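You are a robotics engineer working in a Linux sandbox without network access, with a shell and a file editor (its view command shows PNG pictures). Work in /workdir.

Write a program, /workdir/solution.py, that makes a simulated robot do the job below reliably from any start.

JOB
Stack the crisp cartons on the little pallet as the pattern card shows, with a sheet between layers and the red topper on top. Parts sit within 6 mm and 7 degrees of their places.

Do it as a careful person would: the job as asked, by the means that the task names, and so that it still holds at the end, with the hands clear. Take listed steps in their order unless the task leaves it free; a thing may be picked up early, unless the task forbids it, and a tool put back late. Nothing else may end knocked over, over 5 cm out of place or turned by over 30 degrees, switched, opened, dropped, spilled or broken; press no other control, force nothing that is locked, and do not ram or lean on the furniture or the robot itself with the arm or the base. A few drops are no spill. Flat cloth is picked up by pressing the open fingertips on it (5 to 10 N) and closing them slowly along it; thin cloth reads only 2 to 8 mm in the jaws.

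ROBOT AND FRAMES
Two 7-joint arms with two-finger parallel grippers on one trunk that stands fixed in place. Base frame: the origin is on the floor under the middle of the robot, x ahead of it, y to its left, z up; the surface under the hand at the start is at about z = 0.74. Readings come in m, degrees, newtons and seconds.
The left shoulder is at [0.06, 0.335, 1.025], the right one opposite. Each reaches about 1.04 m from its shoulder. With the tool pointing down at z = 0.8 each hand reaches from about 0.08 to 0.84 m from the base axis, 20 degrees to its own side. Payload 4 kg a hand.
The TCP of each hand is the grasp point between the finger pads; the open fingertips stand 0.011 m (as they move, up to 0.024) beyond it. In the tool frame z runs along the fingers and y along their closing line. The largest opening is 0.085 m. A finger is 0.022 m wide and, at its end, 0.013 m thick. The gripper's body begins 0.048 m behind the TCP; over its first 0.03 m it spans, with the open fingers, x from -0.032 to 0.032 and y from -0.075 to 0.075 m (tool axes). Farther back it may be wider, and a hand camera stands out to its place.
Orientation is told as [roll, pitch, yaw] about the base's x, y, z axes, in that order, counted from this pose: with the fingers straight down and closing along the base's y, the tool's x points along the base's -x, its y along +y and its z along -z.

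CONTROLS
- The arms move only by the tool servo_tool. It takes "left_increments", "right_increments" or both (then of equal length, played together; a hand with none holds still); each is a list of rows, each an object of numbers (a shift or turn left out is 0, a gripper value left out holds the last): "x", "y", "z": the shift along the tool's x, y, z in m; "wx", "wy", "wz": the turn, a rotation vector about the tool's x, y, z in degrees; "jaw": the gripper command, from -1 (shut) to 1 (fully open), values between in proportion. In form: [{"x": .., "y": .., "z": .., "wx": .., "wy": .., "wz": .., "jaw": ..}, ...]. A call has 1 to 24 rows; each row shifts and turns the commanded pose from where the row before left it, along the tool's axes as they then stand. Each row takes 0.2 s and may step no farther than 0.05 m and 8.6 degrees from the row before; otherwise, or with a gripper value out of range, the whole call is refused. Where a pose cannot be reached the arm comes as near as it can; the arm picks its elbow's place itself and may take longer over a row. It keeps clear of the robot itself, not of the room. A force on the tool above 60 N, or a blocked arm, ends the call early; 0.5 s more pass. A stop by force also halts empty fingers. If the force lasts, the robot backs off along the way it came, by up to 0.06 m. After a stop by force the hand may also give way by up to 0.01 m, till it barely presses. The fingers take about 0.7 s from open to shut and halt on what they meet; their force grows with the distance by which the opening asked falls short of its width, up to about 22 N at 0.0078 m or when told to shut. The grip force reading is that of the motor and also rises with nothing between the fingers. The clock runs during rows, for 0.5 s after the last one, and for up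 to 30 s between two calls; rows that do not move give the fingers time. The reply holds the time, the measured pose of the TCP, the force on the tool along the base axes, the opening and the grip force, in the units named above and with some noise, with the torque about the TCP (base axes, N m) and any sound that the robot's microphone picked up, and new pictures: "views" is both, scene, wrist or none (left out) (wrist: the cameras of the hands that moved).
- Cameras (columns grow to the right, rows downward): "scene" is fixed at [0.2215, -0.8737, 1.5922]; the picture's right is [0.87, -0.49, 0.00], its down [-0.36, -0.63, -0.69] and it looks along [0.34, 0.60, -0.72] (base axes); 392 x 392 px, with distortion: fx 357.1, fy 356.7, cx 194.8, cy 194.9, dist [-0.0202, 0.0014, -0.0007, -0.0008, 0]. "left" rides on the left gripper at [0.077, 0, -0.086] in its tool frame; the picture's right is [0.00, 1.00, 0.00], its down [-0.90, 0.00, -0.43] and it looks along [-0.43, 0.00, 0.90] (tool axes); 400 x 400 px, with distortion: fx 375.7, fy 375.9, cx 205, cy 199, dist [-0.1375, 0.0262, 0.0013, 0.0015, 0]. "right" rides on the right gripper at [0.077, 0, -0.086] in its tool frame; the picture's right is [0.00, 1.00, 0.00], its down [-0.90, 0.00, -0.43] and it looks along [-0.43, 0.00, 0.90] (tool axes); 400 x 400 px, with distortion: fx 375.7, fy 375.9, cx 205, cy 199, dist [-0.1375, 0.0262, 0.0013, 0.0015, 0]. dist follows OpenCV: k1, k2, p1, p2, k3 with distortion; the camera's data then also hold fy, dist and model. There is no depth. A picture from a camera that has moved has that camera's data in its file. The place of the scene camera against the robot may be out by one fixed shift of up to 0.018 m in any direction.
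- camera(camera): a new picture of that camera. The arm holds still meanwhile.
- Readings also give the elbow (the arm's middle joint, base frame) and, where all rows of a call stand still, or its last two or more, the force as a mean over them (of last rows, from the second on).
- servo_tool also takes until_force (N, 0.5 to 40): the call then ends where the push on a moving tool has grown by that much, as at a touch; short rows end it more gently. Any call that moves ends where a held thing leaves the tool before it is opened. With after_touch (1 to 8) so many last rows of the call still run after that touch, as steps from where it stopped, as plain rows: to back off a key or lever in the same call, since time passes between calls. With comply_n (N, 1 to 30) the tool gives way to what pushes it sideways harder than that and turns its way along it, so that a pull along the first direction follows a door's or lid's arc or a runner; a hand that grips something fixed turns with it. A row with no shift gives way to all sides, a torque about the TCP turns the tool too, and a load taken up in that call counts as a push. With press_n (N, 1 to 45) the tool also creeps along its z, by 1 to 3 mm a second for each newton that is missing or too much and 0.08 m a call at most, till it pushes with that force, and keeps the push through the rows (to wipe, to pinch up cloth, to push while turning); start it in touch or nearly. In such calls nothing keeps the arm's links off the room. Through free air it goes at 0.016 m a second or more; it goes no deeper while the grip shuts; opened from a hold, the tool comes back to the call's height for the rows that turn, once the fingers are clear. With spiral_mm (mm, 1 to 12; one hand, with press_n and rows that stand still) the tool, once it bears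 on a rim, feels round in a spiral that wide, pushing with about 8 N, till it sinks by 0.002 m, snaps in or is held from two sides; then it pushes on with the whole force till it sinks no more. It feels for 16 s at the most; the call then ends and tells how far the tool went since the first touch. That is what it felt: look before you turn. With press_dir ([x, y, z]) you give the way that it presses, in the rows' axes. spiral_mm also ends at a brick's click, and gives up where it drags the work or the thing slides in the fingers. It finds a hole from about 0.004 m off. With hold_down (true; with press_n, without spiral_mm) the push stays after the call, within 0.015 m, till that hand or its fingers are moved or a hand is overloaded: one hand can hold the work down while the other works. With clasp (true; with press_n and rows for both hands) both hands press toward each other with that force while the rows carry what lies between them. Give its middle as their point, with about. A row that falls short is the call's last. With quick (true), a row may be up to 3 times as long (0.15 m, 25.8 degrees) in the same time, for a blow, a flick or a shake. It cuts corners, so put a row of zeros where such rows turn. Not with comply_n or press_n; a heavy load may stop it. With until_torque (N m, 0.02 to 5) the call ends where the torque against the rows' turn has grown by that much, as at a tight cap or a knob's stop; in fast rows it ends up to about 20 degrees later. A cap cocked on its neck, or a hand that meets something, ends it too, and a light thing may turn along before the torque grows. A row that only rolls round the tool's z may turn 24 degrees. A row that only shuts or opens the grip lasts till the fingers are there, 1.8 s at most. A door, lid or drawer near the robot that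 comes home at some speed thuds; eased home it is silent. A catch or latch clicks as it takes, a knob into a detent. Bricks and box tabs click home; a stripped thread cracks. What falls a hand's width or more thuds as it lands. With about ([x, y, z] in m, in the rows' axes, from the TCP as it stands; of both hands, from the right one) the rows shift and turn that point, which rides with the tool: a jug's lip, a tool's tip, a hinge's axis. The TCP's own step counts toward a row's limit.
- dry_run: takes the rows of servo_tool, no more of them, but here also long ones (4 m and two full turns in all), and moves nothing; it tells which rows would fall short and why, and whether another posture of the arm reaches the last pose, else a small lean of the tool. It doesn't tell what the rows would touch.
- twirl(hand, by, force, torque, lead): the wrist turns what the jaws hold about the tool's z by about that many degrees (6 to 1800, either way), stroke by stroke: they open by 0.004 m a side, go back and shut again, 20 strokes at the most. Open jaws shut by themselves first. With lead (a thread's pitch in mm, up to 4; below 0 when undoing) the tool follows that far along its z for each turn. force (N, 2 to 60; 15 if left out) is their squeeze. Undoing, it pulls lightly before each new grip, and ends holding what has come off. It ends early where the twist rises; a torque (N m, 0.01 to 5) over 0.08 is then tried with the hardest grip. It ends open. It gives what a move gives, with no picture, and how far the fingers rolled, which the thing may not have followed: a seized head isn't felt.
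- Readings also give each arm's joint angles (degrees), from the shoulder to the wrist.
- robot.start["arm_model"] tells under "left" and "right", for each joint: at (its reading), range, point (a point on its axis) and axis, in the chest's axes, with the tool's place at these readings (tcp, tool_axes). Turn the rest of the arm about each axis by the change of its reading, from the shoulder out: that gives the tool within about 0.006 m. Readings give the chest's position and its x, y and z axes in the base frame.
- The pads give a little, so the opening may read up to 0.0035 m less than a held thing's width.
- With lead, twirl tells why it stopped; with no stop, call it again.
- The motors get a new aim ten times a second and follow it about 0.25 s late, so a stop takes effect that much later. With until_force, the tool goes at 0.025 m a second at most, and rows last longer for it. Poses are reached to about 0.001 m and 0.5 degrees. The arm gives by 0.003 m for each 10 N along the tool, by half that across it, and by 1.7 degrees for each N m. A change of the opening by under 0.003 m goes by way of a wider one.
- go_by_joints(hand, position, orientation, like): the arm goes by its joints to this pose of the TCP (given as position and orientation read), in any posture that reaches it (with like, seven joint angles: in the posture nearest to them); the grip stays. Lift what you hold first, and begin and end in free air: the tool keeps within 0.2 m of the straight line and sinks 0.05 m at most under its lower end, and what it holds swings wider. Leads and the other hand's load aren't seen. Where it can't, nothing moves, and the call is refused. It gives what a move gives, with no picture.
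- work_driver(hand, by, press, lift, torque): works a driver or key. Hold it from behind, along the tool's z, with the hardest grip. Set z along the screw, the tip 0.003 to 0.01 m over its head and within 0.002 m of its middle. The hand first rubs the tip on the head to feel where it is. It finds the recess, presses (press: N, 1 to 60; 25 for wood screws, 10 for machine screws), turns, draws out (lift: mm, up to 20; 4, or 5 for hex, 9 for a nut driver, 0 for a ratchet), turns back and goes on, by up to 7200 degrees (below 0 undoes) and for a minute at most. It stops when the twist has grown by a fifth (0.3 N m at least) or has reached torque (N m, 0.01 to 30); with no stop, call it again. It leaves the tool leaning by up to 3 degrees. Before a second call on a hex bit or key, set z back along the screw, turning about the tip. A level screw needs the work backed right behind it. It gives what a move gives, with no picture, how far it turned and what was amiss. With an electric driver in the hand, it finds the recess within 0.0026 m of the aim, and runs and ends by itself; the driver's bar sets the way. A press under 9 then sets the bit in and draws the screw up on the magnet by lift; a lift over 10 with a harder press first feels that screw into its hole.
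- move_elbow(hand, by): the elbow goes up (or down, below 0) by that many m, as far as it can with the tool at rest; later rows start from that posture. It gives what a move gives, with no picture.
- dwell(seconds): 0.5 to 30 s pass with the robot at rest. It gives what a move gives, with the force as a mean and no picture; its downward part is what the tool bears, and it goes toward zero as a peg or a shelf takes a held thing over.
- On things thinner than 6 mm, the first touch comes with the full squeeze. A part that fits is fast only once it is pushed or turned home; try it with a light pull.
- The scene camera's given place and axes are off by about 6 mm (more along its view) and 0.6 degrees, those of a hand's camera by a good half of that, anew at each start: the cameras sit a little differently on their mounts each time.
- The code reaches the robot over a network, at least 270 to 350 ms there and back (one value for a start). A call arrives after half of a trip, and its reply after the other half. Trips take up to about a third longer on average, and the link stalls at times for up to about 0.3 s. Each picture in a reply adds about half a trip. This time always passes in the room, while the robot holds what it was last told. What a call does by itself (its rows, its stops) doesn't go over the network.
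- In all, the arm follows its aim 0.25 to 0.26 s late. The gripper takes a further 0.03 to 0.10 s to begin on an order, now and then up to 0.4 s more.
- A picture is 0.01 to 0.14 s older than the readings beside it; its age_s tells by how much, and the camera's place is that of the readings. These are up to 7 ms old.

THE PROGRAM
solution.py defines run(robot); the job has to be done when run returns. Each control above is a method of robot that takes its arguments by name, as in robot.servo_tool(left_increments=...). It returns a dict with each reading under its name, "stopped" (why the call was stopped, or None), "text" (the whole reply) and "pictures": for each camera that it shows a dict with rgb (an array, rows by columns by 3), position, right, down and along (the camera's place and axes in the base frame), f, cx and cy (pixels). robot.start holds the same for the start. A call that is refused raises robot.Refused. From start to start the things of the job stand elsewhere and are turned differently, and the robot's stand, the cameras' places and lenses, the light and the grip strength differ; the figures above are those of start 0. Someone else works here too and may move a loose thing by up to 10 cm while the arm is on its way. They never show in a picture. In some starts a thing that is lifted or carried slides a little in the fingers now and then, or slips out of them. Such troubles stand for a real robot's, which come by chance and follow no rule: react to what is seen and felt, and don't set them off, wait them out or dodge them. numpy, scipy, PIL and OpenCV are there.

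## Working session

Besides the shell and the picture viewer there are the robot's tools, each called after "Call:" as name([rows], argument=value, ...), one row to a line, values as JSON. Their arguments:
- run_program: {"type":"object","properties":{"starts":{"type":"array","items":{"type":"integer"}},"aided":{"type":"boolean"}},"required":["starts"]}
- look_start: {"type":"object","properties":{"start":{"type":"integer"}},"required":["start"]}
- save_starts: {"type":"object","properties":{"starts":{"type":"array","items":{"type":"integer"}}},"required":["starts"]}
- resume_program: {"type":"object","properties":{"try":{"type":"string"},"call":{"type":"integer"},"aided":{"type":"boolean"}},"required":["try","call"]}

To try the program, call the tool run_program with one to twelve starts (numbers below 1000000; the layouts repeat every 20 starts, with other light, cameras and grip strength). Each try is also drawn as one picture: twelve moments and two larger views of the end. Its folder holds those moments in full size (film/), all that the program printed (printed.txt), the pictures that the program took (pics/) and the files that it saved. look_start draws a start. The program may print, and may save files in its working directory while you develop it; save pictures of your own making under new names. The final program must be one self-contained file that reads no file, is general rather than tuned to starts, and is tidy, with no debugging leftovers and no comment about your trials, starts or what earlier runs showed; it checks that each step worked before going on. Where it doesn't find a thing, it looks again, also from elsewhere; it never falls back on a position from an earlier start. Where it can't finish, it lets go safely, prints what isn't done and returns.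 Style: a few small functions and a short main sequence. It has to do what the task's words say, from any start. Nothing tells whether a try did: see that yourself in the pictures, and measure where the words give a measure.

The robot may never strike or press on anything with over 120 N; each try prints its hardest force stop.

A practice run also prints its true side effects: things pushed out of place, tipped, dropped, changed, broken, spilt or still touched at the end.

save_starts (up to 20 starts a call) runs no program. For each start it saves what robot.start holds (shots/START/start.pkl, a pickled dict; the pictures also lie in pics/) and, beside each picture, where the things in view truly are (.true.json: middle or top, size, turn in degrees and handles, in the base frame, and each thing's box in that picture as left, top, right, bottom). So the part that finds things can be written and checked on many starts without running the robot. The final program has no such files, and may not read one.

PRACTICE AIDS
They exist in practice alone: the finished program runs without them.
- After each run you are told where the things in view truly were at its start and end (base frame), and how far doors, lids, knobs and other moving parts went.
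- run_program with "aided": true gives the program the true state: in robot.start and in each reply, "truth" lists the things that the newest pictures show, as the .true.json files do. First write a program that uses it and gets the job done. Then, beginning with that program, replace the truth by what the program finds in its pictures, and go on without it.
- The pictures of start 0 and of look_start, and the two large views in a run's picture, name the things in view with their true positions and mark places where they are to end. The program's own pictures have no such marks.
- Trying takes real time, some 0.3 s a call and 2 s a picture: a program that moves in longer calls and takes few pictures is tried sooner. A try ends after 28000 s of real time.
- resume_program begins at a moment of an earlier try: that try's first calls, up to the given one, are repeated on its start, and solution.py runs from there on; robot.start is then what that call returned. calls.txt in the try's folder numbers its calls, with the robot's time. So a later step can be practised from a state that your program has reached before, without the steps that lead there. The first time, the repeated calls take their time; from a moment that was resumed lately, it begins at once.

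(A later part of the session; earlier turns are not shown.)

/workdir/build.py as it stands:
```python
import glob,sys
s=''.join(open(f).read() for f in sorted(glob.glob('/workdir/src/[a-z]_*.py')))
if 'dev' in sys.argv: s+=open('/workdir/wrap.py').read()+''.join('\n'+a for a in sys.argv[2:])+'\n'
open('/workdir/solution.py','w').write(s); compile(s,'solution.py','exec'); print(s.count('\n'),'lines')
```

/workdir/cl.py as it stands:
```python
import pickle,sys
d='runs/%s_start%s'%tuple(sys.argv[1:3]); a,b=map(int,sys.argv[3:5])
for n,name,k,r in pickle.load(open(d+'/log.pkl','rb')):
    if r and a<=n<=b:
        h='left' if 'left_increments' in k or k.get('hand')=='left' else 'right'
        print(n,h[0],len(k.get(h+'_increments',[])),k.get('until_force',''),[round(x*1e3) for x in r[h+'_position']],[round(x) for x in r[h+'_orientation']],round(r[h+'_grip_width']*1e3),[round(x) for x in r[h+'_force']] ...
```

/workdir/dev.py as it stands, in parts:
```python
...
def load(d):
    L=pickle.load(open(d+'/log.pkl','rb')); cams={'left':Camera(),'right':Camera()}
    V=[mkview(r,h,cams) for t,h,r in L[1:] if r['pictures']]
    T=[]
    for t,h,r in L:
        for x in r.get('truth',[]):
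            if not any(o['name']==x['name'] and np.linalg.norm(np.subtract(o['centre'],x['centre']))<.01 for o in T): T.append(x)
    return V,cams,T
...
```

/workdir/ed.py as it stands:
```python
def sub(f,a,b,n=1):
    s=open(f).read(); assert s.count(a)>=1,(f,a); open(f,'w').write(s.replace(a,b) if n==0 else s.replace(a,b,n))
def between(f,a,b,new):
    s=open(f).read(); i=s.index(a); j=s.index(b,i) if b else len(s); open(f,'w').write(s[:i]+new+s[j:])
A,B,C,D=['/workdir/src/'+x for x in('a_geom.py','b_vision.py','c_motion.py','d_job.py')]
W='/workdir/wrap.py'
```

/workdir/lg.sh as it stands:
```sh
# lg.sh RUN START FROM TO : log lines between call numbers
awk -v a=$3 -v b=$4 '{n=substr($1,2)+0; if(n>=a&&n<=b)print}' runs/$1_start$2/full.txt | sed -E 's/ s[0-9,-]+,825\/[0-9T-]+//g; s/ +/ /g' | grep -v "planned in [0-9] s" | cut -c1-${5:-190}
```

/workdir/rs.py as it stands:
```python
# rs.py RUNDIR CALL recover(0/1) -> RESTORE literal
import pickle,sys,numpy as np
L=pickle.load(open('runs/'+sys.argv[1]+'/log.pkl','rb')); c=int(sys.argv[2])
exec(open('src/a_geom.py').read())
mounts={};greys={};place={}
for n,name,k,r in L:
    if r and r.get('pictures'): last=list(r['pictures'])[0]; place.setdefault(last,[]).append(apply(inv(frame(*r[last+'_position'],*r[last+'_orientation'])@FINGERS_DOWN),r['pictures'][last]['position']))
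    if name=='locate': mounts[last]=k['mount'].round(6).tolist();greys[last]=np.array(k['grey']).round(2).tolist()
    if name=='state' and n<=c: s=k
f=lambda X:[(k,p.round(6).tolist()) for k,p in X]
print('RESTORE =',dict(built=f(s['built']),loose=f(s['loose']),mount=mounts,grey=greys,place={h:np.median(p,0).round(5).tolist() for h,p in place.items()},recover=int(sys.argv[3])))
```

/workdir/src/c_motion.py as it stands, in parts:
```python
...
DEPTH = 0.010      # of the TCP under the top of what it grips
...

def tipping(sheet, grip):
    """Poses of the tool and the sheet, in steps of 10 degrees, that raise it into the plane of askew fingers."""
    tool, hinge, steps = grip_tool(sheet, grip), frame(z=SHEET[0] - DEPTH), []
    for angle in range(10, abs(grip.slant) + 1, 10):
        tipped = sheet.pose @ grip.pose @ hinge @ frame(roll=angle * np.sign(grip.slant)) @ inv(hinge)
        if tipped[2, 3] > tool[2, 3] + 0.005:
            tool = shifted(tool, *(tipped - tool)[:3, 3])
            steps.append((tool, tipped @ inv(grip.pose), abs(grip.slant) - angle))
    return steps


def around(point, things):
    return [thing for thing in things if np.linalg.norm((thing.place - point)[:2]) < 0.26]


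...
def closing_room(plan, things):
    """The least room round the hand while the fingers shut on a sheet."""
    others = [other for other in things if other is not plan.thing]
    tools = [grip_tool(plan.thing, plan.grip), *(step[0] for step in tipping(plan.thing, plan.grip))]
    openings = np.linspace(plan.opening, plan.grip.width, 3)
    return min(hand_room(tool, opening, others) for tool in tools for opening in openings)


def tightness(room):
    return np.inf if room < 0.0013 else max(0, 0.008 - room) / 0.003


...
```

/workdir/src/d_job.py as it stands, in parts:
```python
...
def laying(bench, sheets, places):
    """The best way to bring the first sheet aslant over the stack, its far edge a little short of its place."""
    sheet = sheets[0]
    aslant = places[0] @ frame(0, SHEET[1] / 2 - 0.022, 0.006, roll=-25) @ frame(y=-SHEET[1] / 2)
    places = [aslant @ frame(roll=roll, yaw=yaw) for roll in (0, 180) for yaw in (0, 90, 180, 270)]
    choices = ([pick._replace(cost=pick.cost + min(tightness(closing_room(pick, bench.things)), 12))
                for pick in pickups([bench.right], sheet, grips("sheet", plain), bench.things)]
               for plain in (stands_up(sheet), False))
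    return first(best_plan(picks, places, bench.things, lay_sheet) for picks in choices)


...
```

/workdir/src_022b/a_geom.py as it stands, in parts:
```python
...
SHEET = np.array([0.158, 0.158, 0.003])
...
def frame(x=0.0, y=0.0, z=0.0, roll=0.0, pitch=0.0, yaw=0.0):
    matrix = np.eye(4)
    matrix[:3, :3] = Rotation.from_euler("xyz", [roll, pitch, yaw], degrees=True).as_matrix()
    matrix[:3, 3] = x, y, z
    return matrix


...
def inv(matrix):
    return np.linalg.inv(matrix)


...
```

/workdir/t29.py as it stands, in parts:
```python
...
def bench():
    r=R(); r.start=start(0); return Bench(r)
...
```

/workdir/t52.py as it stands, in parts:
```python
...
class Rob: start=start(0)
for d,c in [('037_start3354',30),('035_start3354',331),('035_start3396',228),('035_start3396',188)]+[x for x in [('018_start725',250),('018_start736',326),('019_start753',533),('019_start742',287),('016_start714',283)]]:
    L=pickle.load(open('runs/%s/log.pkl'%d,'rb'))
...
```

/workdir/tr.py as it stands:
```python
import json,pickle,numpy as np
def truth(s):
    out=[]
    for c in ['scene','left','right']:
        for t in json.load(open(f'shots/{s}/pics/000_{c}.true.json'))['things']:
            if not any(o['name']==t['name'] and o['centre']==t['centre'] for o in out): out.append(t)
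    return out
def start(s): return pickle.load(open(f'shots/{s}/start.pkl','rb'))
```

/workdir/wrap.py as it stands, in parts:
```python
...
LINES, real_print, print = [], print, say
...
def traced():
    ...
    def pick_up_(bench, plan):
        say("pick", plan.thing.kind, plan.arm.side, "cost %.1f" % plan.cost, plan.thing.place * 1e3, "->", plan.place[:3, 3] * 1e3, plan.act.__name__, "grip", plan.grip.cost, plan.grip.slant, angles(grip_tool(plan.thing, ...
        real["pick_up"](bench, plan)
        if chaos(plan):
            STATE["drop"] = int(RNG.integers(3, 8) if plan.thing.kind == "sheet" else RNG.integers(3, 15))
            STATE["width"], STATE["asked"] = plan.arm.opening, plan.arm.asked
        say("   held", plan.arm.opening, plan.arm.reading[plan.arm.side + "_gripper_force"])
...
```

```bash
cd /workdir; export OMP_NUM_THREADS=1; cat > e65.py <<'E'
from ed import *
between(C,'def tipping(sheet, grip):','def around(point, things):','''def tipping(sheet, grip):
    """Steps that raise a lying sheet about its far edge into the plane of fingers that stand askew to it.

    Gives the tool's pose, the sheet's pose and the angle left between them."""
    square, hinge, way = sheet.pose @ grip.pose, frame(z=SHEET[0] - DEPTH), np.sign(grip.slant)
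    if way * square[2, 1] > 0.2:
        for left in range(abs(grip.slant) - 10, -1, -10):
            tipped = square @ hinge @ frame(roll=grip.slant - way * left) @ inv(hinge)
            yield tipped @ frame(roll=way * left), tipped @ inv(grip.pose), left


''')
sub(D,'''pick.cost + min(tightness(closing_room(pick, bench.things)), 12))''','''pick.cost + 12 * (closing_room(pick, bench.things) < 0.003))''')
sub('t52.py',",('016_start714',283)","")
E
python3 e65.py; python3 t52.py;  python3 build.py dev 'MAX_MISHAPS = 4' 'VIEW_CAP = 42' 'MAX_CLOCK = 3500' "STOP = 'things[0].kind==\"sheet\"'" "$(python3 rs.py 035_start3354 301 1)"
```

```text
037_start3354 [ 557.8 -194.2  799.1] [68.1  0.2 73.2] 20s
  cost 17.1 3.2 20 [ 547.1 -125.3  808.9] [  6.3 -84.9 -52.4] 0.053000000000000005 room 8.1 [array([ 565.3, -127.3,  827. ]), array([ 584.4, -133.3,  843.3])]
035_start3354 [ 558.3 -184.6  800.8] [68.  -0.2 73.3] 21s
  cost 17.2 3.2 20 [ 548.1 -115.6  810.5] [  5.8 -85.  -52.3] 0.053000000000000005 room 9.1 [array([ 566.3, -117.7,  828.7]), array([ 585.3, -123.8,  845. ])]
035_start3396 [ 562.8 -195.1  811.4] [89.9  0.2 43.8] 36s
  cost 9.7 0.0 0 [ 532.6 -195.2  873.4] [ 43.8   0.1 -89.9] 0.015 room 4.5 []
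035_start3396 [ 614.5 -179.2  825. ] [100.    0.1   0. ] 1s
  cost 7.4 0.0 0 [ 614.5 -179.2  894. ] [   0.    0. -100.] 0.028 room 12.1 []
018_start725 [ 463.4 -199.6  811.2] [90.2  0.1 43.2] 38s
  cost 9.9 2.5 20 [ 433.6 -199.2  873.4] [  9.7  -0.5 -99.5] 0.053000000000000005 room 9.0 [array([ 457.8, -199.2,  882.5]), array([ 483.1, -199.2,  887.2])]
018_start736 [ 603.  -191.7  798.7] [61.2 -0.8 79.1] 19s
  cost 15.8 6.1 20 [ 548.5 -264.2  840.2] [ 53.4   0.9 -84.6] 0.053000000000000005 room 6.3 [array([ 566. , -264.4,  859.2]), array([ 586.5, -264.5,  874.8])]
019_start753 [ 609.1 -116.8  800.8] [68.3  0.2 73.1] 21s
  cost 18.2 5.7 -40 [ 599.1 -185.9  810.2] [-20.5  69.4 -69. ] 0.053000000000000005 room 6.4 [array([ 617.4, -183.8,  828.4]), array([ 636.4, -177.7,  844.6]), array([ 655.7, -167.7,  858.6]), array([ 674.7, -154.3,  869.8])]
019_start742 [562.4 -97.6 812.3] [90.6 -0.5 42.3] 40s
  cost 9.1 0.0 0 [533.2 -97.2 874.8] [ 42.3  -0.6 -90.6] 0.015 room 6.0 []
1778 lines
```

Call:
resume_program(try="035_start3354", call=301, aided=true)

```text
start 3354: the program ran to its end; ended at 914 s after 82 calls; force stops 0; side effects: none; picture: runs/038_start3354/film.png
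truly, at the start (base frame, m): orange crisp carton middle [0.32, -0.01, 0.773], turned -97.0 degrees; orange crisp carton middle [0.419, -0.412, 0.773], turned 83.0 degrees; orange crisp carton middle [0.506, 0.123, 0.773], turned -82.0 degrees; orange crisp carton middle [0.617, -0.006, 0.773], turned -71.0 degrees; tier sheet middle [0.565, -0.23, 0.825], turned -90.0 degrees; green crisp carton middle [0.344, 0.139, 0.773], turned -89.0 degrees; green crisp carton middle [0.532, -0.048, 0.773], turned -94.0 degrees; green crisp carton middle [0.328, -0.589, 0.773], turned -45.0 degrees; green crisp carton middle [0.634, 0.14, 0.773], turned -100.0 degrees; tier sheet middle [0.625, -0.19, 0.825], turned -90.0 degrees; blue crisp carton middle [0.432, -0.019, 0.773], turned -89.0 degrees; blue crisp carton middle [0.323, -0.383, 0.773], turned -84.0 degrees; blue crisp carton middle [0.431, 0.166, 0.773], turned -91.0 degrees; blue crisp carton middle [0.423, -0.54, 0.773], turned -90.0 degrees; display topper middle [0.565, -0.482, 0.775], turned -90.0 degrees; display pallet middle [0.42, -0.21, 0.756], turned -90.0 degrees
truly, at the end (base frame, m): orange crisp carton middle [0.391, -0.154, 0.805], turned -179.0 degrees; orange crisp carton middle [0.366, -0.236, 0.805], turned -90.0 degrees; orange crisp carton middle [0.449, -0.263, 0.805], turned -180.0 degrees; orange crisp carton middle [0.475, -0.181, 0.805], turned -90.0 degrees; tier sheet middle [0.421, -0.21, 0.839], turned 180.0 degrees; green crisp carton middle [0.445, -0.154, 0.874], turned 180.0 degrees; green crisp carton middle [0.393, -0.264, 0.874], turned 180.0 degrees; green crisp carton middle [0.473, -0.236, 0.874], turned 91.0 degrees; green crisp carton middle [0.368, -0.182,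 0.874], turned -90.0 degrees; tier sheet middle [0.419, -0.21, 0.908], turned 90.0 degrees; blue crisp carton middle [0.432, -0.019, 0.773], turned -89.0 degrees; blue crisp carton middle [0.323, -0.383, 0.773], turned -84.0 degrees; blue crisp carton middle [0.431, 0.166, 0.773], turned -91.0 degrees; blue crisp carton middle [0.423, -0.54, 0.773], turned -90.0 degrees; display topper middle [0.565, -0.482, 0.775], turned -90.0 degrees; blue taster pack middle [0.42, 0.83, 0.756], turned 1.0 degrees
[81 908s] Not done, because development stop: the levels blue, topper
[82 914s] end, real 307
```

```bash
cd /workdir; export OMP_NUM_THREADS=1; ./lg.sh 038 3354 29 90; python3 cl.py 038 3354 34 46 | cut -c1-130; sed -i 's/RNG.integers(3, 8) if/RNG.integers(3, 12) if/' wrap.py; cp -r src src_023; python3 build.py dev 'MAX_MISHAPS = 4' 'VIEW_CAP = 42' 'MAX_CLOCK = 2200' "STOP = 'things[0].kind==\"sheet\" and top>0.9'" "CHAOS = 'kind==\"sheet\" and len(count) < (1 if plan.place[2,3]<0.91 else 2)'"
```

```text
[29 761s] update: missing {} b430,167,773/89 b431,-18,773/90 b424,-539,773/90 b323,-383,773/95 t565,-481,740/90 s556,-194,800/89T42 
[29 761s] planned in 18 s
[29 761s] pick sheet right cost 17.1 [ 556.8 -194.4 800.6] -> [ 420.2 -223.6 947.9] lay_sheet grip 3.2 20 [ 48.8 -38.1 -147.7] [-67.1 10.3 157.2] 0.053000000000000005
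[32 803s] locate sheet resting 0.98 moved [-0.8 -1.3 1.2] [-0. 0.2 0.2] err [ 0.5 -1.2 -0.4 0.3 137. ]
[44 822s] sits sheet True err [ -1.1 8.4 -6.1 -3.5 111. ]
[44 822s] held 0.0098 36.7
[60 858s] locate sheet resting 0.82 moved [5.3 2.6 0. ] [0. 0. 4.7] err [ 1.6 0.2 0.5 -0.2 0. ]
[75 890s] locate sheet resting 0.81 moved [18.8 -1.6 0. ] [ 0. 0. -4.6] err [-1.4 0.1 0.5 0.2 0. ]
[81 908s] locate sheet resting 0.80 moved [ 0.1 -2.9 0. ] [ 0. 0. -0.1] err [1.4 0.2 0.5 0.1 0. ]
[81 908s] LEVEL done sheet [array([1.4, 0.2, 0.5, 0.1, 0. ])] real 301
[81 908s] Not done, because development stop: the levels blue, topper
34 r 4  [546, -92, 831] [49, -38, -148] 53 [0, 0, 0] J [46, 75, -5, 42, 45, 108, -3]   
35 r 1  [546, -93, 831] [49, -38, -148] 53 [0, 0, 0] J [45, 75, -5, 43, 45, 107, -3]   
36 r 1  [545, -92, 831] [48, -38, -147] 53 [-1, 0, 0] J [46, 75, -5, 43, 45, 107, -2]   
37 r 1  [546, -92, 830] [49, -38, -148] 53 [0, 0, 0] J [46, 75, -5, 42, 45, 107, -3]   
38 r 1 4 [546, -110, 819] [49, -38, -148] 53 [0, 0, 1] J [44, 74, -5, 47, 45, 104, -5]   
39 r 1 4 [548, -126, 811] [48, -38, -147] 53 [0, 0, 0] J [43, 73, -5, 50, 45, 102, -5]   
40 r 1 3 [566, -128, 829] [49, -38, -147] 53 [0, 0, 0] J [42, 73, -4, 48, 46, 103, -2]   
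41 r 2  [566, -127, 829] [49, -38, -147] 12 [-2, 1, 0] J [43, 73, -4, 48, 46, 103, -2]   
42 r 1 3 [585, -135, 842] [48, -38, -147] 12 [-2, 0, 0] J [41, 74, -3, 43, 46, 105, 2] stopped in row 1 (right hand): the force  
43 r 2  [582, -133, 841] [48, -40, -147] 10 [-9, 2, 0] J [41, 74, -4, 42, 46, 106, 3]   
44 r 2  [581, -133, 841] [48, -40, -147] 10 [-9, 2, 1] J [41, 74, -4, 42, 46, 106, 3]   
45 r 3  [610, -140, 923] [48, -38, -147] 3 [0, 0, 1] J [40, 70, -1, 35, 48, 111, 12]   
46 r 24  [418, -280, 1060] [-60, 8, 160] 3 [0, 1, 0] J [-54, 14, -18, 122, -58, 75, 52]   
1778 lines
```

Call:
run_program(starts=[821,823,826,828,830,835,838], aided=true)

```text
start 821: the program ran to its end; ended at 1300 s after 525 calls; force stops 0; side effects: none; picture: runs/039_start821/film.png
truly, at the start (base frame, m): orange crisp carton middle [0.287, 0.019, 0.773], turned -98.0 degrees; orange crisp carton middle [0.362, -0.361, 0.773], turned -89.0 degrees; orange crisp carton middle [0.443, 0.213, 0.773], turned -86.0 degrees; orange crisp carton middle [0.534, 0.036, 0.773], turned -87.0 degrees; tier sheet middle [0.515, -0.18, 0.825], turned -90.0 degrees; green crisp carton middle [0.275, 0.214, 0.773], turned -103.0 degrees; green crisp carton middle [0.45, 0.085, 0.773], turned -88.0 degrees; green crisp carton middle [0.291, -0.533, 0.773], turned -77.0 degrees; green crisp carton middle [0.526, 0.203, 0.773], turned -99.0 degrees; tier sheet middle [0.575, -0.14, 0.825], turned -90.0 degrees; blue crisp carton middle [0.364, 0.045, 0.773], turned -89.0 degrees; blue crisp carton middle [0.284, -0.358, 0.773], turned -101.0 degrees; blue crisp carton middle [0.366, 0.182, 0.773], turned -84.0 degrees; blue crisp carton middle [0.384, -0.534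, 0.773], turned -95.0 degrees; display topper middle [0.548, -0.433, 0.775], turned -98.0 degrees; display pallet middle [0.37, -0.16, 0.756], turned -90.0 degrees
truly, at the end (base frame, m): orange crisp carton middle [0.397, -0.215, 0.805], turned 180.0 degrees; orange crisp carton middle [0.315, -0.188, 0.805], turned 90.0 degrees; orange crisp carton middle [0.343, -0.106, 0.805], turned 0.0 degrees; orange crisp carton middle [0.425, -0.133, 0.805], turned -90.0 degrees; tier sheet middle [0.372, -0.161, 0.839], turned -180.0 degrees; green crisp carton middle [0.343, -0.215, 0.874], turned -180.0 degrees; green crisp carton middle [0.397, -0.106, 0.874], turned -179.0 degrees; green crisp carton middle [0.425, -0.188, 0.874], turned 91.0 degrees; green crisp carton middle [0.316, -0.133, 0.874], turned -90.0 degrees; tier sheet middle [0.37, -0.163, 0.908], turned -90.0 degrees; blue crisp carton middle [0.364, 0.045, 0.773], turned -89.0 degrees; blue crisp carton middle [0.284, -0.358, 0.773], turned -101.0 degrees; blue crisp carton middle [0.366, 0.182, 0.773], turned -84.0 degrees; blue crisp carton middle [0.382, -0.538, 0.773], turned -95.0 degrees; display topper middle [0.548, -0.433, 0.775], turned -98.0 degrees; blue taster pack middle [0.37, 0.88, 0.756], turned 1.0 degrees
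[173 395s]   !! test drop in row 1
[174 398s]   !! right None thud [0.484, -0.2079, 1.0777] 0.0001
[174 398s] Mishap: the sheet part left the fingers
[381 892s]   !! test drop in row 3
[382 895s]   !! right None thud [0.4617, -0.2089, 1.1062] 0.0001
[382 895s] Mishap: the sheet part left the fingers
[425 1040s] Mishap: the fingers landed on something at the sheet part
[524 1295s] Not done, because development stop: the levels blue, topper
[525 1300s] end, real 1737

start 823: the program ran to its end; ended at 1311 s after 518 calls; force stops 0; side effects: none; picture: runs/039_start823/film.png
truly, at the start (base frame, m): orange crisp carton middle [0.326, -0.032, 0.773], turned -56.0 degrees; orange crisp carton middle [0.416, -0.4, 0.773], turned -82.0 degrees; orange crisp carton middle [0.496, 0.183, 0.773], turned -92.0 degrees; orange crisp carton middle [0.62, -0.018, 0.773], turned -83.0 degrees; tier sheet middle [0.565, -0.23, 0.825], turned -90.0 degrees; green crisp carton middle [0.343, 0.103, 0.773], turned -104.0 degrees; green crisp carton middle [0.511, 0.024, 0.773], turned -77.0 degrees; green crisp carton middle [0.347, -0.543, 0.773], turned -95.0 degrees; green crisp carton middle [0.611, 0.161, 0.773], turned -110.0 degrees; tier sheet middle [0.625, -0.19, 0.825], turned -90.0 degrees; blue crisp carton middle [0.427, -0.013, 0.773], turned -83.0 degrees; blue crisp carton middle [0.325, -0.386, 0.773], turned -86.0 degrees; blue crisp carton middle [0.425, 0.124, 0.773], turned -93.0 degrees; blue crisp carton middle [0.426, -0.579, 0.773], turned -84.0 degrees; display topper middle [0.563, -0.489, 0.775], turned -91.0 degrees; display pallet middle [0.42, -0.21, 0.756], turned -90.0 degrees
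truly, at the end (base frame, m): orange crisp carton middle [0.474, -0.182, 0.805], turned -90.0 degrees; orange crisp carton middle [0.392, -0.155, 0.805], turned 0.0 degrees; orange crisp carton middle [0.365, -0.237, 0.805], turned -90.0 degrees; orange crisp carton middle [0.447, -0.264, 0.805], turned -180.0 degrees; tier sheet middle [0.422, -0.21, 0.839], turned 180.0 degrees; green crisp carton middle [0.393, -0.266, 0.874], turned -179.0 degrees; green crisp carton middle [0.475, -0.237, 0.874], turned -90.0 degrees; green crisp carton middle [0.449, -0.155, 0.874], turned 180.0 degrees; green crisp carton middle [0.364, -0.182, 0.874], turned 90.0 degrees; tier sheet middle [0.42, -0.212, 0.908], turned -180.0 degrees; blue crisp carton middle [0.427, -0.013, 0.773], turned -83.0 degrees; blue crisp carton middle [0.325, -0.386, 0.773], turned -86.0 degrees; blue crisp carton middle [0.425, 0.124, 0.773], turned -93.0 degrees; blue crisp carton middle [0.426, -0.579, 0.773], turned -84.0 degrees; display topper middle [0.563, -0.489, 0.775], turned -91.0 degrees
[142 356s] Mishap: the orange part doesn't come down on the table
[238 604s]   !! test drop in row 1
[239 606s]   !! right None thud [0.5305, -0.2554, 1.0772] 0.0001
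[239 606s] Mishap: the sheet part left the fingers
[432 1045s]   !! test drop in row 2
[433 1048s]   !! right None thud [0.5203, -0.2601, 1.1085] 0.0001
[433 1048s] Mishap: the sheet part left the fingers
[517 1306s] Not done, because development stop: the levels blue, topper
[518 1311s] end, real 1725

start 826: the program ran to its end; ended at 1062 s after 427 calls; force stops 0; side effects: none; picture: runs/039_start826/film.png
truly, at the start (base frame, m): orange crisp carton middle [0.321, -0.008, 0.773], turned -87.0 degrees; orange crisp carton middle [0.436, -0.401, 0.773], turned -92.0 degrees; orange crisp carton middle [0.517, 0.167, 0.773], turned -89.0 degrees; orange crisp carton middle [0.618, -0.002, 0.773], turned -91.0 degrees; tier sheet middle [0.565, -0.23, 0.825], turned -90.0 degrees; green crisp carton middle [0.356, 0.138, 0.773], turned -91.0 degrees; green crisp carton middle [0.54, -0.022, 0.773], turned -78.0 degrees; green crisp carton middle [0.33, -0.53, 0.773], turned -77.0 degrees; green crisp carton middle [0.632, 0.145, 0.773], turned -75.0 degrees; tier sheet middle [0.625, -0.19, 0.825], turned -90.0 degrees; blue crisp carton middle [0.448, -0.032, 0.773], turned -97.0 degrees; blue crisp carton middle [0.325, -0.386, 0.773], turned -51.0 degrees; blue crisp carton middle [0.448, 0.137, 0.773], turned -89.0 degrees; blue crisp carton middle [0.422, -0.55, 0.773], turned -82.0 degrees; display topper middle [0.579, -0.516, 0.775], turned -89.0 degrees; display pallet middle [0.42, -0.21, 0.756], turned -90.0 degrees
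truly, at the end (base frame, m): orange crisp carton middle [0.391, -0.155, 0.805], turned -180.0 degrees; orange crisp carton middle [0.475, -0.183, 0.805], turned 90.0 degrees; orange crisp carton middle [0.447, -0.265, 0.805], turned 180.0 degrees; orange crisp carton middle [0.366, -0.238, 0.805], turned -90.0 degrees; tier sheet middle [0.422, -0.211, 0.839], turned 180.0 degrees; green crisp carton middle [0.447, -0.155, 0.874], turned -180.0 degrees; green crisp carton middle [0.475, -0.237, 0.874], turned -90.0 degrees; green crisp carton middle [0.393, -0.265, 0.874], turned 0.0 degrees; green crisp carton middle [0.364, -0.182, 0.874], turned -90.0 degrees; tier sheet middle [0.421, -0.212, 0.908], turned -180.0 degrees; blue crisp carton middle [0.448, -0.032, 0.773], turned -97.0 degrees; blue crisp carton middle [0.325, -0.386, 0.773], turned -51.0 degrees; blue crisp carton middle [0.448, 0.137, 0.773], turned -89.0 degrees; blue crisp carton middle [0.422, -0.55, 0.773], turned -82.0 degrees; display topper middle [0.579, -0.516, 0.775], turned -89.0 degrees
[150 358s]   !! test drop in row 4
[151 361s] Mishap: the sheet part left the fingers
[342 803s]   !! test drop in row 2
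[343 806s]   !! right None thud [0.5235, -0.2597, 1.1096] 0.0002
[343 806s] Mishap: the sheet part left the fingers
[426 1057s] Not done, because development stop: the levels blue, topper
[427 1062s] end, real 1451

start 828: the program ran to its end; ended at 1080 s after 434 calls; force stops 0; side effects: none; picture: runs/039_start828/film.png
truly, at the start (base frame, m): orange crisp carton middle [0.292, 0.025, 0.773], turned -86.0 degrees; orange crisp carton middle [0.367, -0.341, 0.773], turned -84.0 degrees; orange crisp carton middle [0.456, 0.168, 0.773], turned -98.0 degrees; orange crisp carton middle [0.543, 0.018, 0.773], turned -88.0 degrees; tier sheet middle [0.515, -0.18, 0.825], turned -90.0 degrees; green crisp carton middle [0.459, 0.033, 0.773], turned 98.0 degrees; green crisp carton middle [0.271, -0.472, 0.773], turned -87.0 degrees; green crisp carton middle [0.556, 0.19, 0.773], turned -107.0 degrees; tier sheet middle [0.575, -0.14, 0.825], turned -90.0 degrees; blue crisp carton middle [0.369, 0.044, 0.773], turned -95.0 degrees; blue crisp carton middle [0.271, -0.326, 0.773], turned -98.0 degrees; blue crisp carton middle [0.367, 0.197, 0.773], turned -74.0 degrees; blue crisp carton middle [0.361, -0.501, 0.773], turned -95.0 degrees; display topper middle [0.518, -0.429, 0.775], turned -88.0 degrees; pattern card middle [0.752, 0.15, 0.873], turned -84.0 degrees; display pallet middle [0.37, -0.16, 0.756], turned -90.0 degrees
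truly, at the end (base frame, m): orange crisp carton middle [0.398, -0.215, 0.805], turned 0.0 degrees; orange crisp carton middle [0.343, -0.105, 0.805], turned 0.0 degrees; orange crisp carton middle [0.315, -0.188, 0.805], turned -90.0 degrees; orange crisp carton middle [0.425, -0.132, 0.805], turned -90.0 degrees; tier sheet middle [0.37, -0.161, 0.839], turned -180.0 degrees; green crisp carton middle [0.343, -0.215, 0.874], turned 180.0 degrees; green crisp carton middle [0.424, -0.187, 0.874], turned 91.0 degrees; green crisp carton middle [0.398, -0.104, 0.874], turned 180.0 degrees; green crisp carton middle [0.315, -0.134, 0.874], turned 90.0 degrees; tier sheet middle [0.373, -0.161, 0.908], turned 90.0 degrees; blue crisp carton middle [0.369, 0.044, 0.773], turned -95.0 degrees; blue crisp carton middle [0.271, -0.326, 0.773], turned -98.0 degrees; blue crisp carton middle [0.367, 0.197, 0.773], turned -74.0 degrees; blue crisp carton middle [0.361, -0.501, 0.773], turned -95.0 degrees; display topper middle [0.518, -0.429, 0.775], turned -88.0 degrees; blue taster pack middle [0.37, 0.88, 0.756], turned 1.0 degrees
[160 390s]   !! test drop in row 3
[161 393s] Mishap: the sheet part left the fingers
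[350 840s]   !! test drop in row 3
[351 843s] Mishap: the sheet part left the fingers
[433 1075s] Not done, because development stop: the levels blue, topper
[434 1080s] end, real 1392

start 830: the program ran to its end; ended at 1225 s after 511 calls; force stops 0; side effects: none; picture: runs/039_start830/film.png
truly, at the start (base frame, m): orange crisp carton middle [0.313, 0.043, 0.773], turned -93.0 degrees; orange crisp carton middle [0.415, -0.355, 0.773], turned -99.0 degrees; orange crisp carton middle [0.501, 0.174, 0.773], turned -91.0 degrees; orange crisp carton middle [0.618, 0.037, 0.773], turned -115.0 degrees; tier sheet middle [0.565, -0.18, 0.825], turned -90.0 degrees; green crisp carton middle [0.334, 0.2, 0.773], turned -74.0 degrees; green crisp carton middle [0.507, 0.026, 0.773], turned -82.0 degrees; green crisp carton middle [0.312, -0.51, 0.773], turned -90.0 degrees; green crisp carton middle [0.606, 0.183, 0.773], turned 79.0 degrees; tier sheet middle [0.625, -0.14, 0.825], turned -90.0 degrees; blue crisp carton middle [0.413, 0.027, 0.773], turned -88.0 degrees; blue crisp carton middle [0.321, -0.39, 0.773], turned -91.0 degrees; blue crisp carton middle [0.419, 0.164, 0.773], turned -94.0 degrees; blue crisp carton middle [0.428, -0.508, 0.773], turned -89.0 degrees; display topper middle [0.58, -0.433, 0.775], turned -89.0 degrees; display pallet middle [0.42, -0.16, 0.756], turned -90.0 degrees
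truly, at the end (base frame, m): orange crisp carton middle [0.393, -0.104, 0.805], turned -180.0 degrees; orange crisp carton middle [0.434, -0.208, 0.805], turned 179.0 degrees; orange crisp carton middle [0.358, -0.186, 0.805], turned -91.0 degrees; orange crisp carton middle [0.473, -0.132, 0.805], turned -91.0 degrees; tier sheet middle [0.421, -0.158, 0.839], turned -180.0 degrees; green crisp carton middle [0.392, -0.213, 0.874], turned 180.0 degrees; green crisp carton middle [0.364, -0.132, 0.874], turned -90.0 degrees; green crisp carton middle [0.474, -0.187, 0.874], turned 90.0 degrees; green crisp carton middle [0.447, -0.105, 0.874], turned -180.0 degrees; tier sheet middle [0.421, -0.16, 0.908], turned -180.0 degrees; blue crisp carton middle [0.413, 0.027, 0.773], turned -88.0 degrees; blue crisp carton middle [0.321, -0.39, 0.773], turned -91.0 degrees; blue crisp carton middle [0.419, 0.164, 0.773], turned -94.0 degrees; blue crisp carton middle [0.428, -0.508, 0.773], turned -89.0 degrees; display topper middle [0.58, -0.433, 0.775], turned -89.0 degrees
[179 414s]   !! test drop in row 3
[180 417s]   !! right None thud [0.5126, -0.209, 1.052] 0.0003
[180 417s] Mishap: the sheet part left the fingers
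[419 977s]   !! test drop in row 1
[420 980s]   !! right None thud [0.5339, -0.2049, 1.1094] 0.0
[420 980s] Mishap: the sheet part left the fingers
[510 1220s] Not done, because development stop: the levels blue, topper
[511 1225s] end, real 1625

start 835: the program ran to its end; ended at 1158 s after 478 calls; force stops 0; side effects: none; picture: runs/039_start835/film.png
truly, at the start (base frame, m): orange crisp carton middle [0.286, 0.046, 0.773], turned -101.0 degrees; orange crisp carton middle [0.353, -0.337, 0.773], turned -91.0 degrees; orange crisp carton middle [0.454, 0.16, 0.773], turned -98.0 degrees; orange crisp carton middle [0.545, 0.027, 0.773], turned -116.0 degrees; tier sheet middle [0.515, -0.18, 0.825], turned -90.0 degrees; green crisp carton middle [0.271, 0.191, 0.773], turned -96.0 degrees; green crisp carton middle [0.454, 0.017, 0.773], turned -92.0 degrees; green crisp carton middle [0.273, -0.483, 0.773], turned -55.0 degrees; green crisp carton middle [0.562, 0.184, 0.773], turned -93.0 degrees; tier sheet middle [0.575, -0.14, 0.825], turned -90.0 degrees; blue crisp carton middle [0.38, 0.016, 0.773], turned -92.0 degrees; blue crisp carton middle [0.271, -0.334, 0.773], turned 83.0 degrees; blue crisp carton middle [0.373, 0.167, 0.773], turned -96.0 degrees; blue crisp carton middle [0.373, -0.47, 0.773], turned -96.0 degrees; display topper middle [0.52, -0.42, 0.775], turned -88.0 degrees; display pallet middle [0.37, -0.16, 0.756], turned -90.0 degrees
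truly, at the end (base frame, m): orange crisp carton middle [0.425, -0.133, 0.805], turned -90.0 degrees; orange crisp carton middle [0.398, -0.215, 0.805], turned 180.0 degrees; orange crisp carton middle [0.316, -0.187, 0.805], turned -90.0 degrees; orange crisp carton middle [0.342, -0.105, 0.805], turned -180.0 degrees; tier sheet middle [0.373, -0.162, 0.839], turned -180.0 degrees; green crisp carton middle [0.342, -0.214, 0.874], turned 180.0 degrees; green crisp carton middle [0.397, -0.104, 0.874], turned 0.0 degrees; green crisp carton middle [0.424, -0.187, 0.874], turned 90.0 degrees; green crisp carton middle [0.315, -0.133, 0.874], turned -90.0 degrees; tier sheet middle [0.367, -0.16, 0.908], turned -91.0 degrees; blue crisp carton middle [0.38, 0.016, 0.773], turned -92.0 degrees; blue crisp carton middle [0.271, -0.334, 0.773], turned 83.0 degrees; blue crisp carton middle [0.373, 0.167, 0.773], turned -96.0 degrees; blue crisp carton middle [0.373, -0.47, 0.773], turned -96.0 degrees; display topper middle [0.52, -0.42, 0.775], turned -88.0 degrees; leaflet middle [0.752, -0.473, 0.873], turned -83.0 degrees
[157 365s]   !! test drop in row 3
[158 368s]   !! right None thud [0.4624, -0.2096, 1.0515] 0.0
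[158 368s] Mishap: the sheet part left the fingers
[353 844s]   !! test drop in row 4
[354 847s]   !! right None thud [0.4994, -0.2008, 1.089] 0.0
[354 847s] Mishap: the sheet part left the fingers
[477 1153s] Not done, because development stop: the levels blue, topper
[478 1158s] end, real 1582

start 838: the program ran to its end; ended at 1146 s after 473 calls; force stops 0; side effects: none; picture: runs/039_start838/film.png
truly, at the start (base frame, m): orange crisp carton middle [0.397, 0.039, 0.773], turned -92.0 degrees; orange crisp carton middle [0.485, -0.346, 0.773], turned -94.0 degrees; orange crisp carton middle [0.556, 0.196, 0.773], turned -93.0 degrees; orange crisp carton middle [0.667, 0.032, 0.773], turned -88.0 degrees; tier sheet middle [0.615, -0.18, 0.825], turned -90.0 degrees; green crisp carton middle [0.375, 0.213, 0.773], turned -96.0 degrees; green crisp carton middle [0.57, 0.017, 0.773], turned -109.0 degrees; green crisp carton middle [0.403, -0.539, 0.773], turned -95.0 degrees; green crisp carton middle [0.629, 0.155, 0.773], turned -94.0 degrees; tier sheet middle [0.675, -0.14, 0.825], turned -90.0 degrees; blue crisp carton middle [0.475, 0.018, 0.773], turned -96.0 degrees; blue crisp carton middle [0.396, -0.326, 0.773], turned -70.0 degrees; blue crisp carton middle [0.459, 0.196, 0.773], turned -102.0 degrees; blue crisp carton middle [0.486, -0.477, 0.773], turned -90.0 degrees; display topper middle [0.62, -0.407, 0.775], turned -87.0 degrees; display pallet middle [0.47, -0.16, 0.756], turned -90.0 degrees
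truly, at the end (base frame, m): orange crisp carton middle [0.524, -0.133, 0.805], turned -90.0 degrees; orange crisp carton middle [0.415, -0.186, 0.805], turned -90.0 degrees; orange crisp carton middle [0.444, -0.104, 0.805], turned 180.0 degrees; tier sheet middle [0.472, -0.162, 0.839], turned 0.0 degrees; green crisp carton middle [0.497, -0.106, 0.874], turned 180.0 degrees; green crisp carton middle [0.442, -0.215, 0.874], turned -180.0 degrees; green crisp carton middle [0.523, -0.188, 0.874], turned 90.0 degrees; green crisp carton middle [0.415, -0.132, 0.874], turned -90.0 degrees; tier sheet middle [0.47, -0.161, 0.908], turned 180.0 degrees; blue crisp carton middle [0.475, 0.018, 0.773], turned -96.0 degrees; blue crisp carton middle [0.396, -0.326, 0.773], turned -70.0 degrees; blue crisp carton middle [0.459, 0.196, 0.773], turned -102.0 degrees; blue crisp carton middle [0.486, -0.477, 0.773], turned -90.0 degrees; display topper middle [0.62, -0.407, 0.775], turned -87.0 degrees
[168 396s]   !! test drop in row 2
[169 399s]   !! right None thud [0.5721, -0.2102, 1.0639] 0.0001
[169 399s] Mishap: the sheet part left the fingers
[397 930s]   !! test drop in row 6
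[398 933s]   !! right None thud [0.5965, -0.2011, 1.0907] 0.0
[398 933s] Mishap: the sheet part left the fingers
[472 1142s] Not done, because development stop: the levels blue, topper
[473 1146s] end, real 1548
```

```bash
cd /workdir; export OMP_NUM_THREADS=1; cat > t53.py <<'E'
# truth changes: t53.py RUN START word FROM TO
import pickle,sys
L=pickle.load(open('runs/%s_start%s/log.pkl'%tuple(sys.argv[1:3]),'rb')); last=None
for n,name,k,r in L:
    if r and r.get('truth') and int(sys.argv[4])<=n<=int(sys.argv[5]):
        s=[(*[round(1e3*x) for x in t['centre']],round(t['yaw']),t['tilt']) for t in r['truth'] if any(w in t['name'] for w in sys.argv[3].split(','))]
        if s!=last and not (last and set(s)<set(last)): print(n,*s); last=s
E
./lg.sh 039 830 170 330 | grep -v "locate\|follow"; python3 t53.py 039 830 'orange c,sheet' 170 300; echo; ./lg.sh 039 823 100 200| grep -v "locate.*resting"; echo; ./lg.sh 039 821 381 480
```

```text
[178 411s] sits sheet True err [ 0.4 0.1 0. -0. 90. ]
[178 411s] held 0.0028 23.7
[179 414s] !! test drop in row 3
[180 417s] !! right None thud [0.5126, -0.209, 1.052] 0.0003
[180 417s] Mishap: the sheet part left the fingers
[209 495s] update: missing {} g506,26,773/97 g605,183,772/79 g333,200,773/106 g312,-509,773/89 b418,163,772/86 b427,-507,773/90 b412,27,773/91 b321,-389,773/89 t579,-433,740/91 s558,-290,795
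[215 545s] LEVEL done orange [array([-0.1, 0.5, 0. , 0.1, 0. ]), array([-0.2, 0.6, 0. , -0.1, 0. ]), array([ 0.2, 0.7, 0. , -0.2, 0. ]), array([-0.3, 0.6, 0. , 0.5, 0. ])] real 741
[215 545s] planned in 42 s
[215 545s] pick sheet right cost 13.9 [ 558.2 -290.2 795.3] -> [ 419.8 -174.2 878.9] lay_sheet grip 5.0 -40 [ -18.9 10. -117.5] [ -65. 0. -179.9] 0.053000000000000005
[231 605s] sits sheet True err [ -0.6 -5.6 10.7 -29.1 73. ]
[231 605s] held 0.003 4.7
[291 736s] LEVEL done sheet [array([ 0.2, -0.3, 0.5, -0.1, 0. ])] real 991
[291 736s] pick green right cost 0.0 [ 312.2 -509.8 773. ] -> [ 474.6 -187. 874. ] stack grip 0.0 0 [ 0. 0. 89.9] [ 0. 0. -89.9] 0.0744
[301 754s] sits green True err [-0.2 0.4 0. -0.1 0. ]
[301 754s] held 0.0493 6.7
[318 782s] pick green right cost 0.2 [333.9 200.7 773. ] -> [ 392.3 -214.4 874. ] stack grip 0.0 0 [ 0. 0. -73.9] [ 0. 0. -179.9] 0.0744
[328 801s] sits green True err [-0.4 -0.5 0. -0.1 0. ]
[328 801s] held 0.0496 6.3
170 (394, -105, 805, -180, 0) (447, -214, 805, -179, 0) (365, -188, 805, -90, 0) (474, -133, 805, -90, 0) (565, -180, 825, -90, 90) (625, -140, 825, -90, 90)
177 (394, -105, 805, -180, 0) (447, -214, 805, -179, 0) (365, -188, 805, -90, 0) (474, -133, 805, -90, 0) (564, -180, 825, -90, 90) (625, -140, 825, -90, 90)
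179 (394, -105, 805, -180, 0) (447, -214, 805, -179, 0) (365, -188, 805, -90, 0) (474, -133, 805, -90, 0) (554, -199, 1023, -90, 90) (625, -140, 825, -90, 90)
180 (394, -105, 805, -180, 0) (447, -214, 805, -179, 0) (365, -188, 805, -90, 0) (474, -133, 805, -90, 0) (558, -290, 795, -118, 33) (625, -140, 825, -90, 90)
222 (394, -105, 805, -180, 0) (447, -214, 805, -179, 0) (365, -188, 805, -90, 0) (474, -133, 805, -90, 0) (558, -290, 796, -118, 33) (625, -140, 825, -90, 90)
223 (393, -104, 805, -180, 0) (447, -214, 805, -179, 0) (364, -188, 805, -90, 0) (473, -132, 805, -90, 0) (554, -289, 799, -118, 37) (625, -140, 825, -90, 90)
224 (393, -104, 805, -180, 0) (447, -214, 805, -179, 0) (364, -188, 805, -90, 0) (473, -132, 805, -90, 0) (545, -285, 806, -118, 47) (625, -140, 825, -90, 90)
225 (393, -104, 805, -180, 0) (447, -214, 805, -179, 0) (364, -188, 805, -90, 0) (473, -132, 805, -90, 0) (543, -284, 807, -118, 49) (625, -140, 825, -90, 90)
226 (393, -104, 805, -180, 0) (447, -214, 805, -179, 0) (364, -188, 805, -90, 0) (473, -132, 805, -90, 0) (533, -278, 811, -118, 60) (625, -140, 825, -90, 90)
227 (393, -104, 805, -180, 0) (447, -214, 805, -179, 0) (364, -188, 805, -90, 0) (473, -132, 805, -90, 0) (531, -277, 812, -118, 61) (625, -140, 825, -90, 90)
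228 (393, -104, 805, -180, 0) (447, -214, 805, -179, 0) (364, -188, 805, -90, 0) (473, -132, 805, -90, 0) (521, -271, 817, -118, 71) (625, -140, 825, -90, 90)
229 (393, -104, 805, -180, 0) (447, -214, 805, -179, 0) (364, -188, 805, -90, 0) (473, -132, 805, -90, 0) (519, -271, 818, -116, 73) (625, -140, 825, -90, 90)
232 (393, -104, 805, -180, 0) (435, -208, 805, 179, 0) (359, -186, 805, -91, 0) (473, -132, 805, -91, 0) (501, -264, 879, -115, 72) (625, -140, 825, -90, 90)
233 (393, -104, 805, -180, 0) (434, -208, 805, 179, 0) (358, -186, 805, -91, 0) (473, -132, 805, -91, 0) (424, -162, 936, -172, 25) (625, -140, 825, -90, 90)
234 (393, -104, 805, -180, 0) (434, -208, 805, 179, 0) (358, -186, 805, -91, 0) (473, -132, 805, -91, 0) (424, -165, 898, -172, 25) (625, -140, 825, -90, 90)
235 (393, -104, 805, -180, 0) (434, -208, 805, 179, 0) (358, -186, 805, -91, 0) (473, -132, 805, -91, 0) (422, -163, 898, -172, 26) (625, -140, 825, -90, 90)
236 (393, -104, 805, -180, 0) (434, -208, 805, 179, 0) (358, -186, 805, -91, 0) (473, -132, 805, -91, 0) (423, -164, 898, -172, 26) (625, -140, 825, -90, 90)
237 (393, -104, 805, -180, 0) (434, -208, 805, 179, 0) (358, -186, 805, -91, 0) (473, -131, 807, -91, 2) (425, -162, 874, -172, 23) (625, -140, 825, -90, 90)
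238 (393, -104, 805, -180, 0) (434, -208, 805, 179, 0) (358, -186, 805, -91, 0) (473, -131, 805, -91, 0) (425, -172, 854, -171, 11) (625, -140, 825, -90, 90)
239 (393, -104, 805, -180, 0) (434, -208, 805, 179, 0) (358, -186, 805, -91, 0) (473, -131, 805, -91, 0) (424, -171, 842, -172, 2) (625, -140, 825, -90, 90)
240 (393, -104, 805, -180, 0) (434, -208, 805, 179, 0) (358, -186, 805, -91, 0) (473, -131, 805, -91, 0) (424, -174, 839, -172, 0) (625, -140, 825, -90, 90)
253 (393, -104, 805, -180, 0) (434, -208, 805, 179, 0) (358, -186, 805, -91, 0) (473, -131, 805, -91, 0) (428, -157, 839, -177, 0) (625, -140, 825, -90, 90)
265 (393, -104, 805, -180, 0) (434, -208, 805, 179, 0) (358, -186, 805, -91, 0) (473, -131, 805, -91, 0) (422, -156, 839, 180, 0) (625, -140, 825, -90, 90)
266 (393, -104, 805, -180, 0) (434, -208, 805, 179, 0) (358, -186, 805, -91, 0) (473, -131, 805, -91, 0) (421, -156, 839, 180, 0) (625, -140, 825, -90, 90)
278 (393, -104, 805, -180, 0) (434, -208, 805, 179, 0) (358, -186, 805, -91, 0) (473, -132, 805, -91, 0) (421, -158, 839, 180, 0) (625, -140, 825, -90, 90)

[100 268s] locate orange gripped 1.00 moved [ 0.3 -0.3 -1.2] [-0. -0. -0.] err [ 0. 0.5 -1.2 -0.1 0. ]
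[100 268s] sits orange True err [-0.2 0.2 0. -0.1 0. ]
[100 268s] held 0.0491 7.5
[102 275s] follow orange 0.98 moved [ 0.3 0. -0.2] [-0. -0.4 0. ] err [ 0.5 0.8 -0.7 0.1 0. ]
[110 288s] follow orange 0.98 moved [-0.1 -0.1 0. ] [-0. 0.2 0. ] err [ 0.1 -0.2 0.2 0.1 1. ]
[117 298s] pick orange right cost 1.4 [619.5 -18.2 773. ] -> [ 447.5 -264.8 805. ] stack grip 0.7 0 [ 0. 0. -83.1] [ 0. 0. -179.9] 0.0744
[130 327s] locate orange gripped 1.00 moved [ 0.2 0.2 -0.7] [-0. -0.2 -0. ] err [-0.2 -0.2 -0.7 -0.1 0. ]
[130 327s] sits orange True err [ 0. -0.4 0. -0.1 0. ]
[130 327s] held 0.0492 6.9
[132 334s] follow orange 0.84 moved [ -0.4 -0.3 -40.8] [-0. 22.5 -0. ] err [ 1.8 -0.6 -5.6 0. 30. ]
[142 356s] Mishap: the orange part doesn't come down on the table
[174 439s] update: missing {} o365,-238,805/90 o475,-182,805/89 o392,-155,805/-179 g611,160,772/69 g511,23,773/102 g346,-543,772/84 g342,103,773/75 b424,123,773/87 b426,-579,773/96 b426,-12,
[174 439s] planned in 11 s
[174 439s] pick orange left cost 10.6 [624.1 -59.8 792.1] -> [599.9 -10.1 773. ] set_aside grip 2.0 0 [ -0. -45.1 -83. ] [-0. 45. 90.] 0.0744
[185 486s] sits orange True err [ 0. -0.9 0.1 81.1 90. ]
[185 486s] held 0.0493 6.7
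[196 511s] pick orange right cost 1.6 [599.7 -9.4 773. ] -> [ 447.5 -264.8 805. ] stack grip 0.7 0 [ 0. 0. 89.7] [ 0. 0. -179.9] 0.0664

[381 892s] !! test drop in row 3
[382 895s] !! right None thud [0.4617, -0.2089, 1.1062] 0.0001
[382 895s] Mishap: the sheet part left the fingers
[411 974s] update: missing {} b365,181,773/96 b283,-358,772/78 b383,-534,772/85 b364,44,773/90 t548,-434,739/81 s535,-204,781/88 
[417 1014s] locate green resting 0.98 moved [ 0.4 -0.1 0. ] [0. 0. 0.] err [-0.4 -0.8 0. -0.3 0. ]
[417 1014s] locate green resting 0.99 moved [-0.6 -0.3 0. ] [0. 0. 0.1] err [-0.2 -1.2 0. 0.2 0. ]
[417 1014s] locate green resting 1.00 moved [-0.4 0.2 0. ] [0. 0. 0.] err [-0.2 -0.3 0. -0.4 0. ]
[417 1014s] locate green resting 0.99 moved [0.2 0.2 0. ] [ 0. 0. -0.1] err [ 0.4 -0.6 0. 0. 0. ]
[417 1014s] LEVEL done green [array([-0.4, -0.8, 0. , -0.3, 0. ]), array([-0.2, -1.2, 0. , 0.2, 0. ]), array([-0.2, -0.3, 0. , -0.4, 0. ]), array([ 0.4, -0.6, 0. , 0. , 0. ])] real 1406
[417 1014s] planned in 10 s
[417 1014s] pick sheet right cost 37.0 [ 535.4 -204.8 781.6] -> [ 369.7 -175.2 947.9] lay_sheet grip 6.1 -20 [-69.7 -0. 153.7] [67.1 10.3 23. ] 0.028
[419 1031s] locate sheet resting 0.98 moved [-1.2 -0.1 -0. ] [-0. 0. 0.1] err [-0.5 -2. 0.6 -0.2 0. ]
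[425 1040s] Mishap: the fingers landed on something at the sheet part
[454 1117s] update: missing {} b365,181,773/96 b283,-358,772/78 b382,-538,772/84 b364,44,773/90 t548,-434,739/81 s535,-204,781/88 
[460 1139s] locate green resting 0.96 moved [ 0.3 -0.2 0. ] [0. 0. 0.1] err [-0.5 -0.9 0. -0.3 0. ]
[460 1139s] locate green resting 0.99 moved [-0.5 -0.4 0. ] [0. 0. 0.2] err [-0.3 -1.2 0. 0.2 0. ]
[460 1139s] locate green resting 0.99 moved [-0.4 0.2 0. ] [0. 0. 0.1] err [-0.4 -0.3 0. -0.4 0. ]
[460 1139s] locate green resting 0.98 moved [0.2 0.5 0. ] [0. 0. 0.] err [ 0.3 -0.6 0. 0.1 0. ]
[460 1139s] LEVEL done green [array([-0.5, -0.9, 0. , -0.3, 0. ]), array([-0.3, -1.2, 0. , 0.2, 0. ]), array([-0.4, -0.3, 0. , -0.4, 0. ]), array([ 0.3, -0.6, 0. , 0.1, 0. ])] real 1553
[460 1139s] pick sheet right cost 40.0 [ 535.4 -204.7 781.6] -> [ 369.7 -175.2 947.9] lay_sheet grip 6.1 -20 [-69.7 -0. 153.7] [67.1 10.3 23. ] 0.028
[461 1152s] joints right [86.3, -85.9, 102.6, 126.6, 22.8, 30.1, -9.7] [0.4356, -0.3223, 0.8933]
[462 1153s] locate sheet resting 1.00 moved [-1. -0.3 -0. ] [-0. 0. 0.] err [-0.3 -1.7 0.6 -0.3 0. ]
[474 1176s] sits sheet True err [-5.6 -5.3 -3.4 1.1 16. ]
[474 1176s] held 0.0045 9.1
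```

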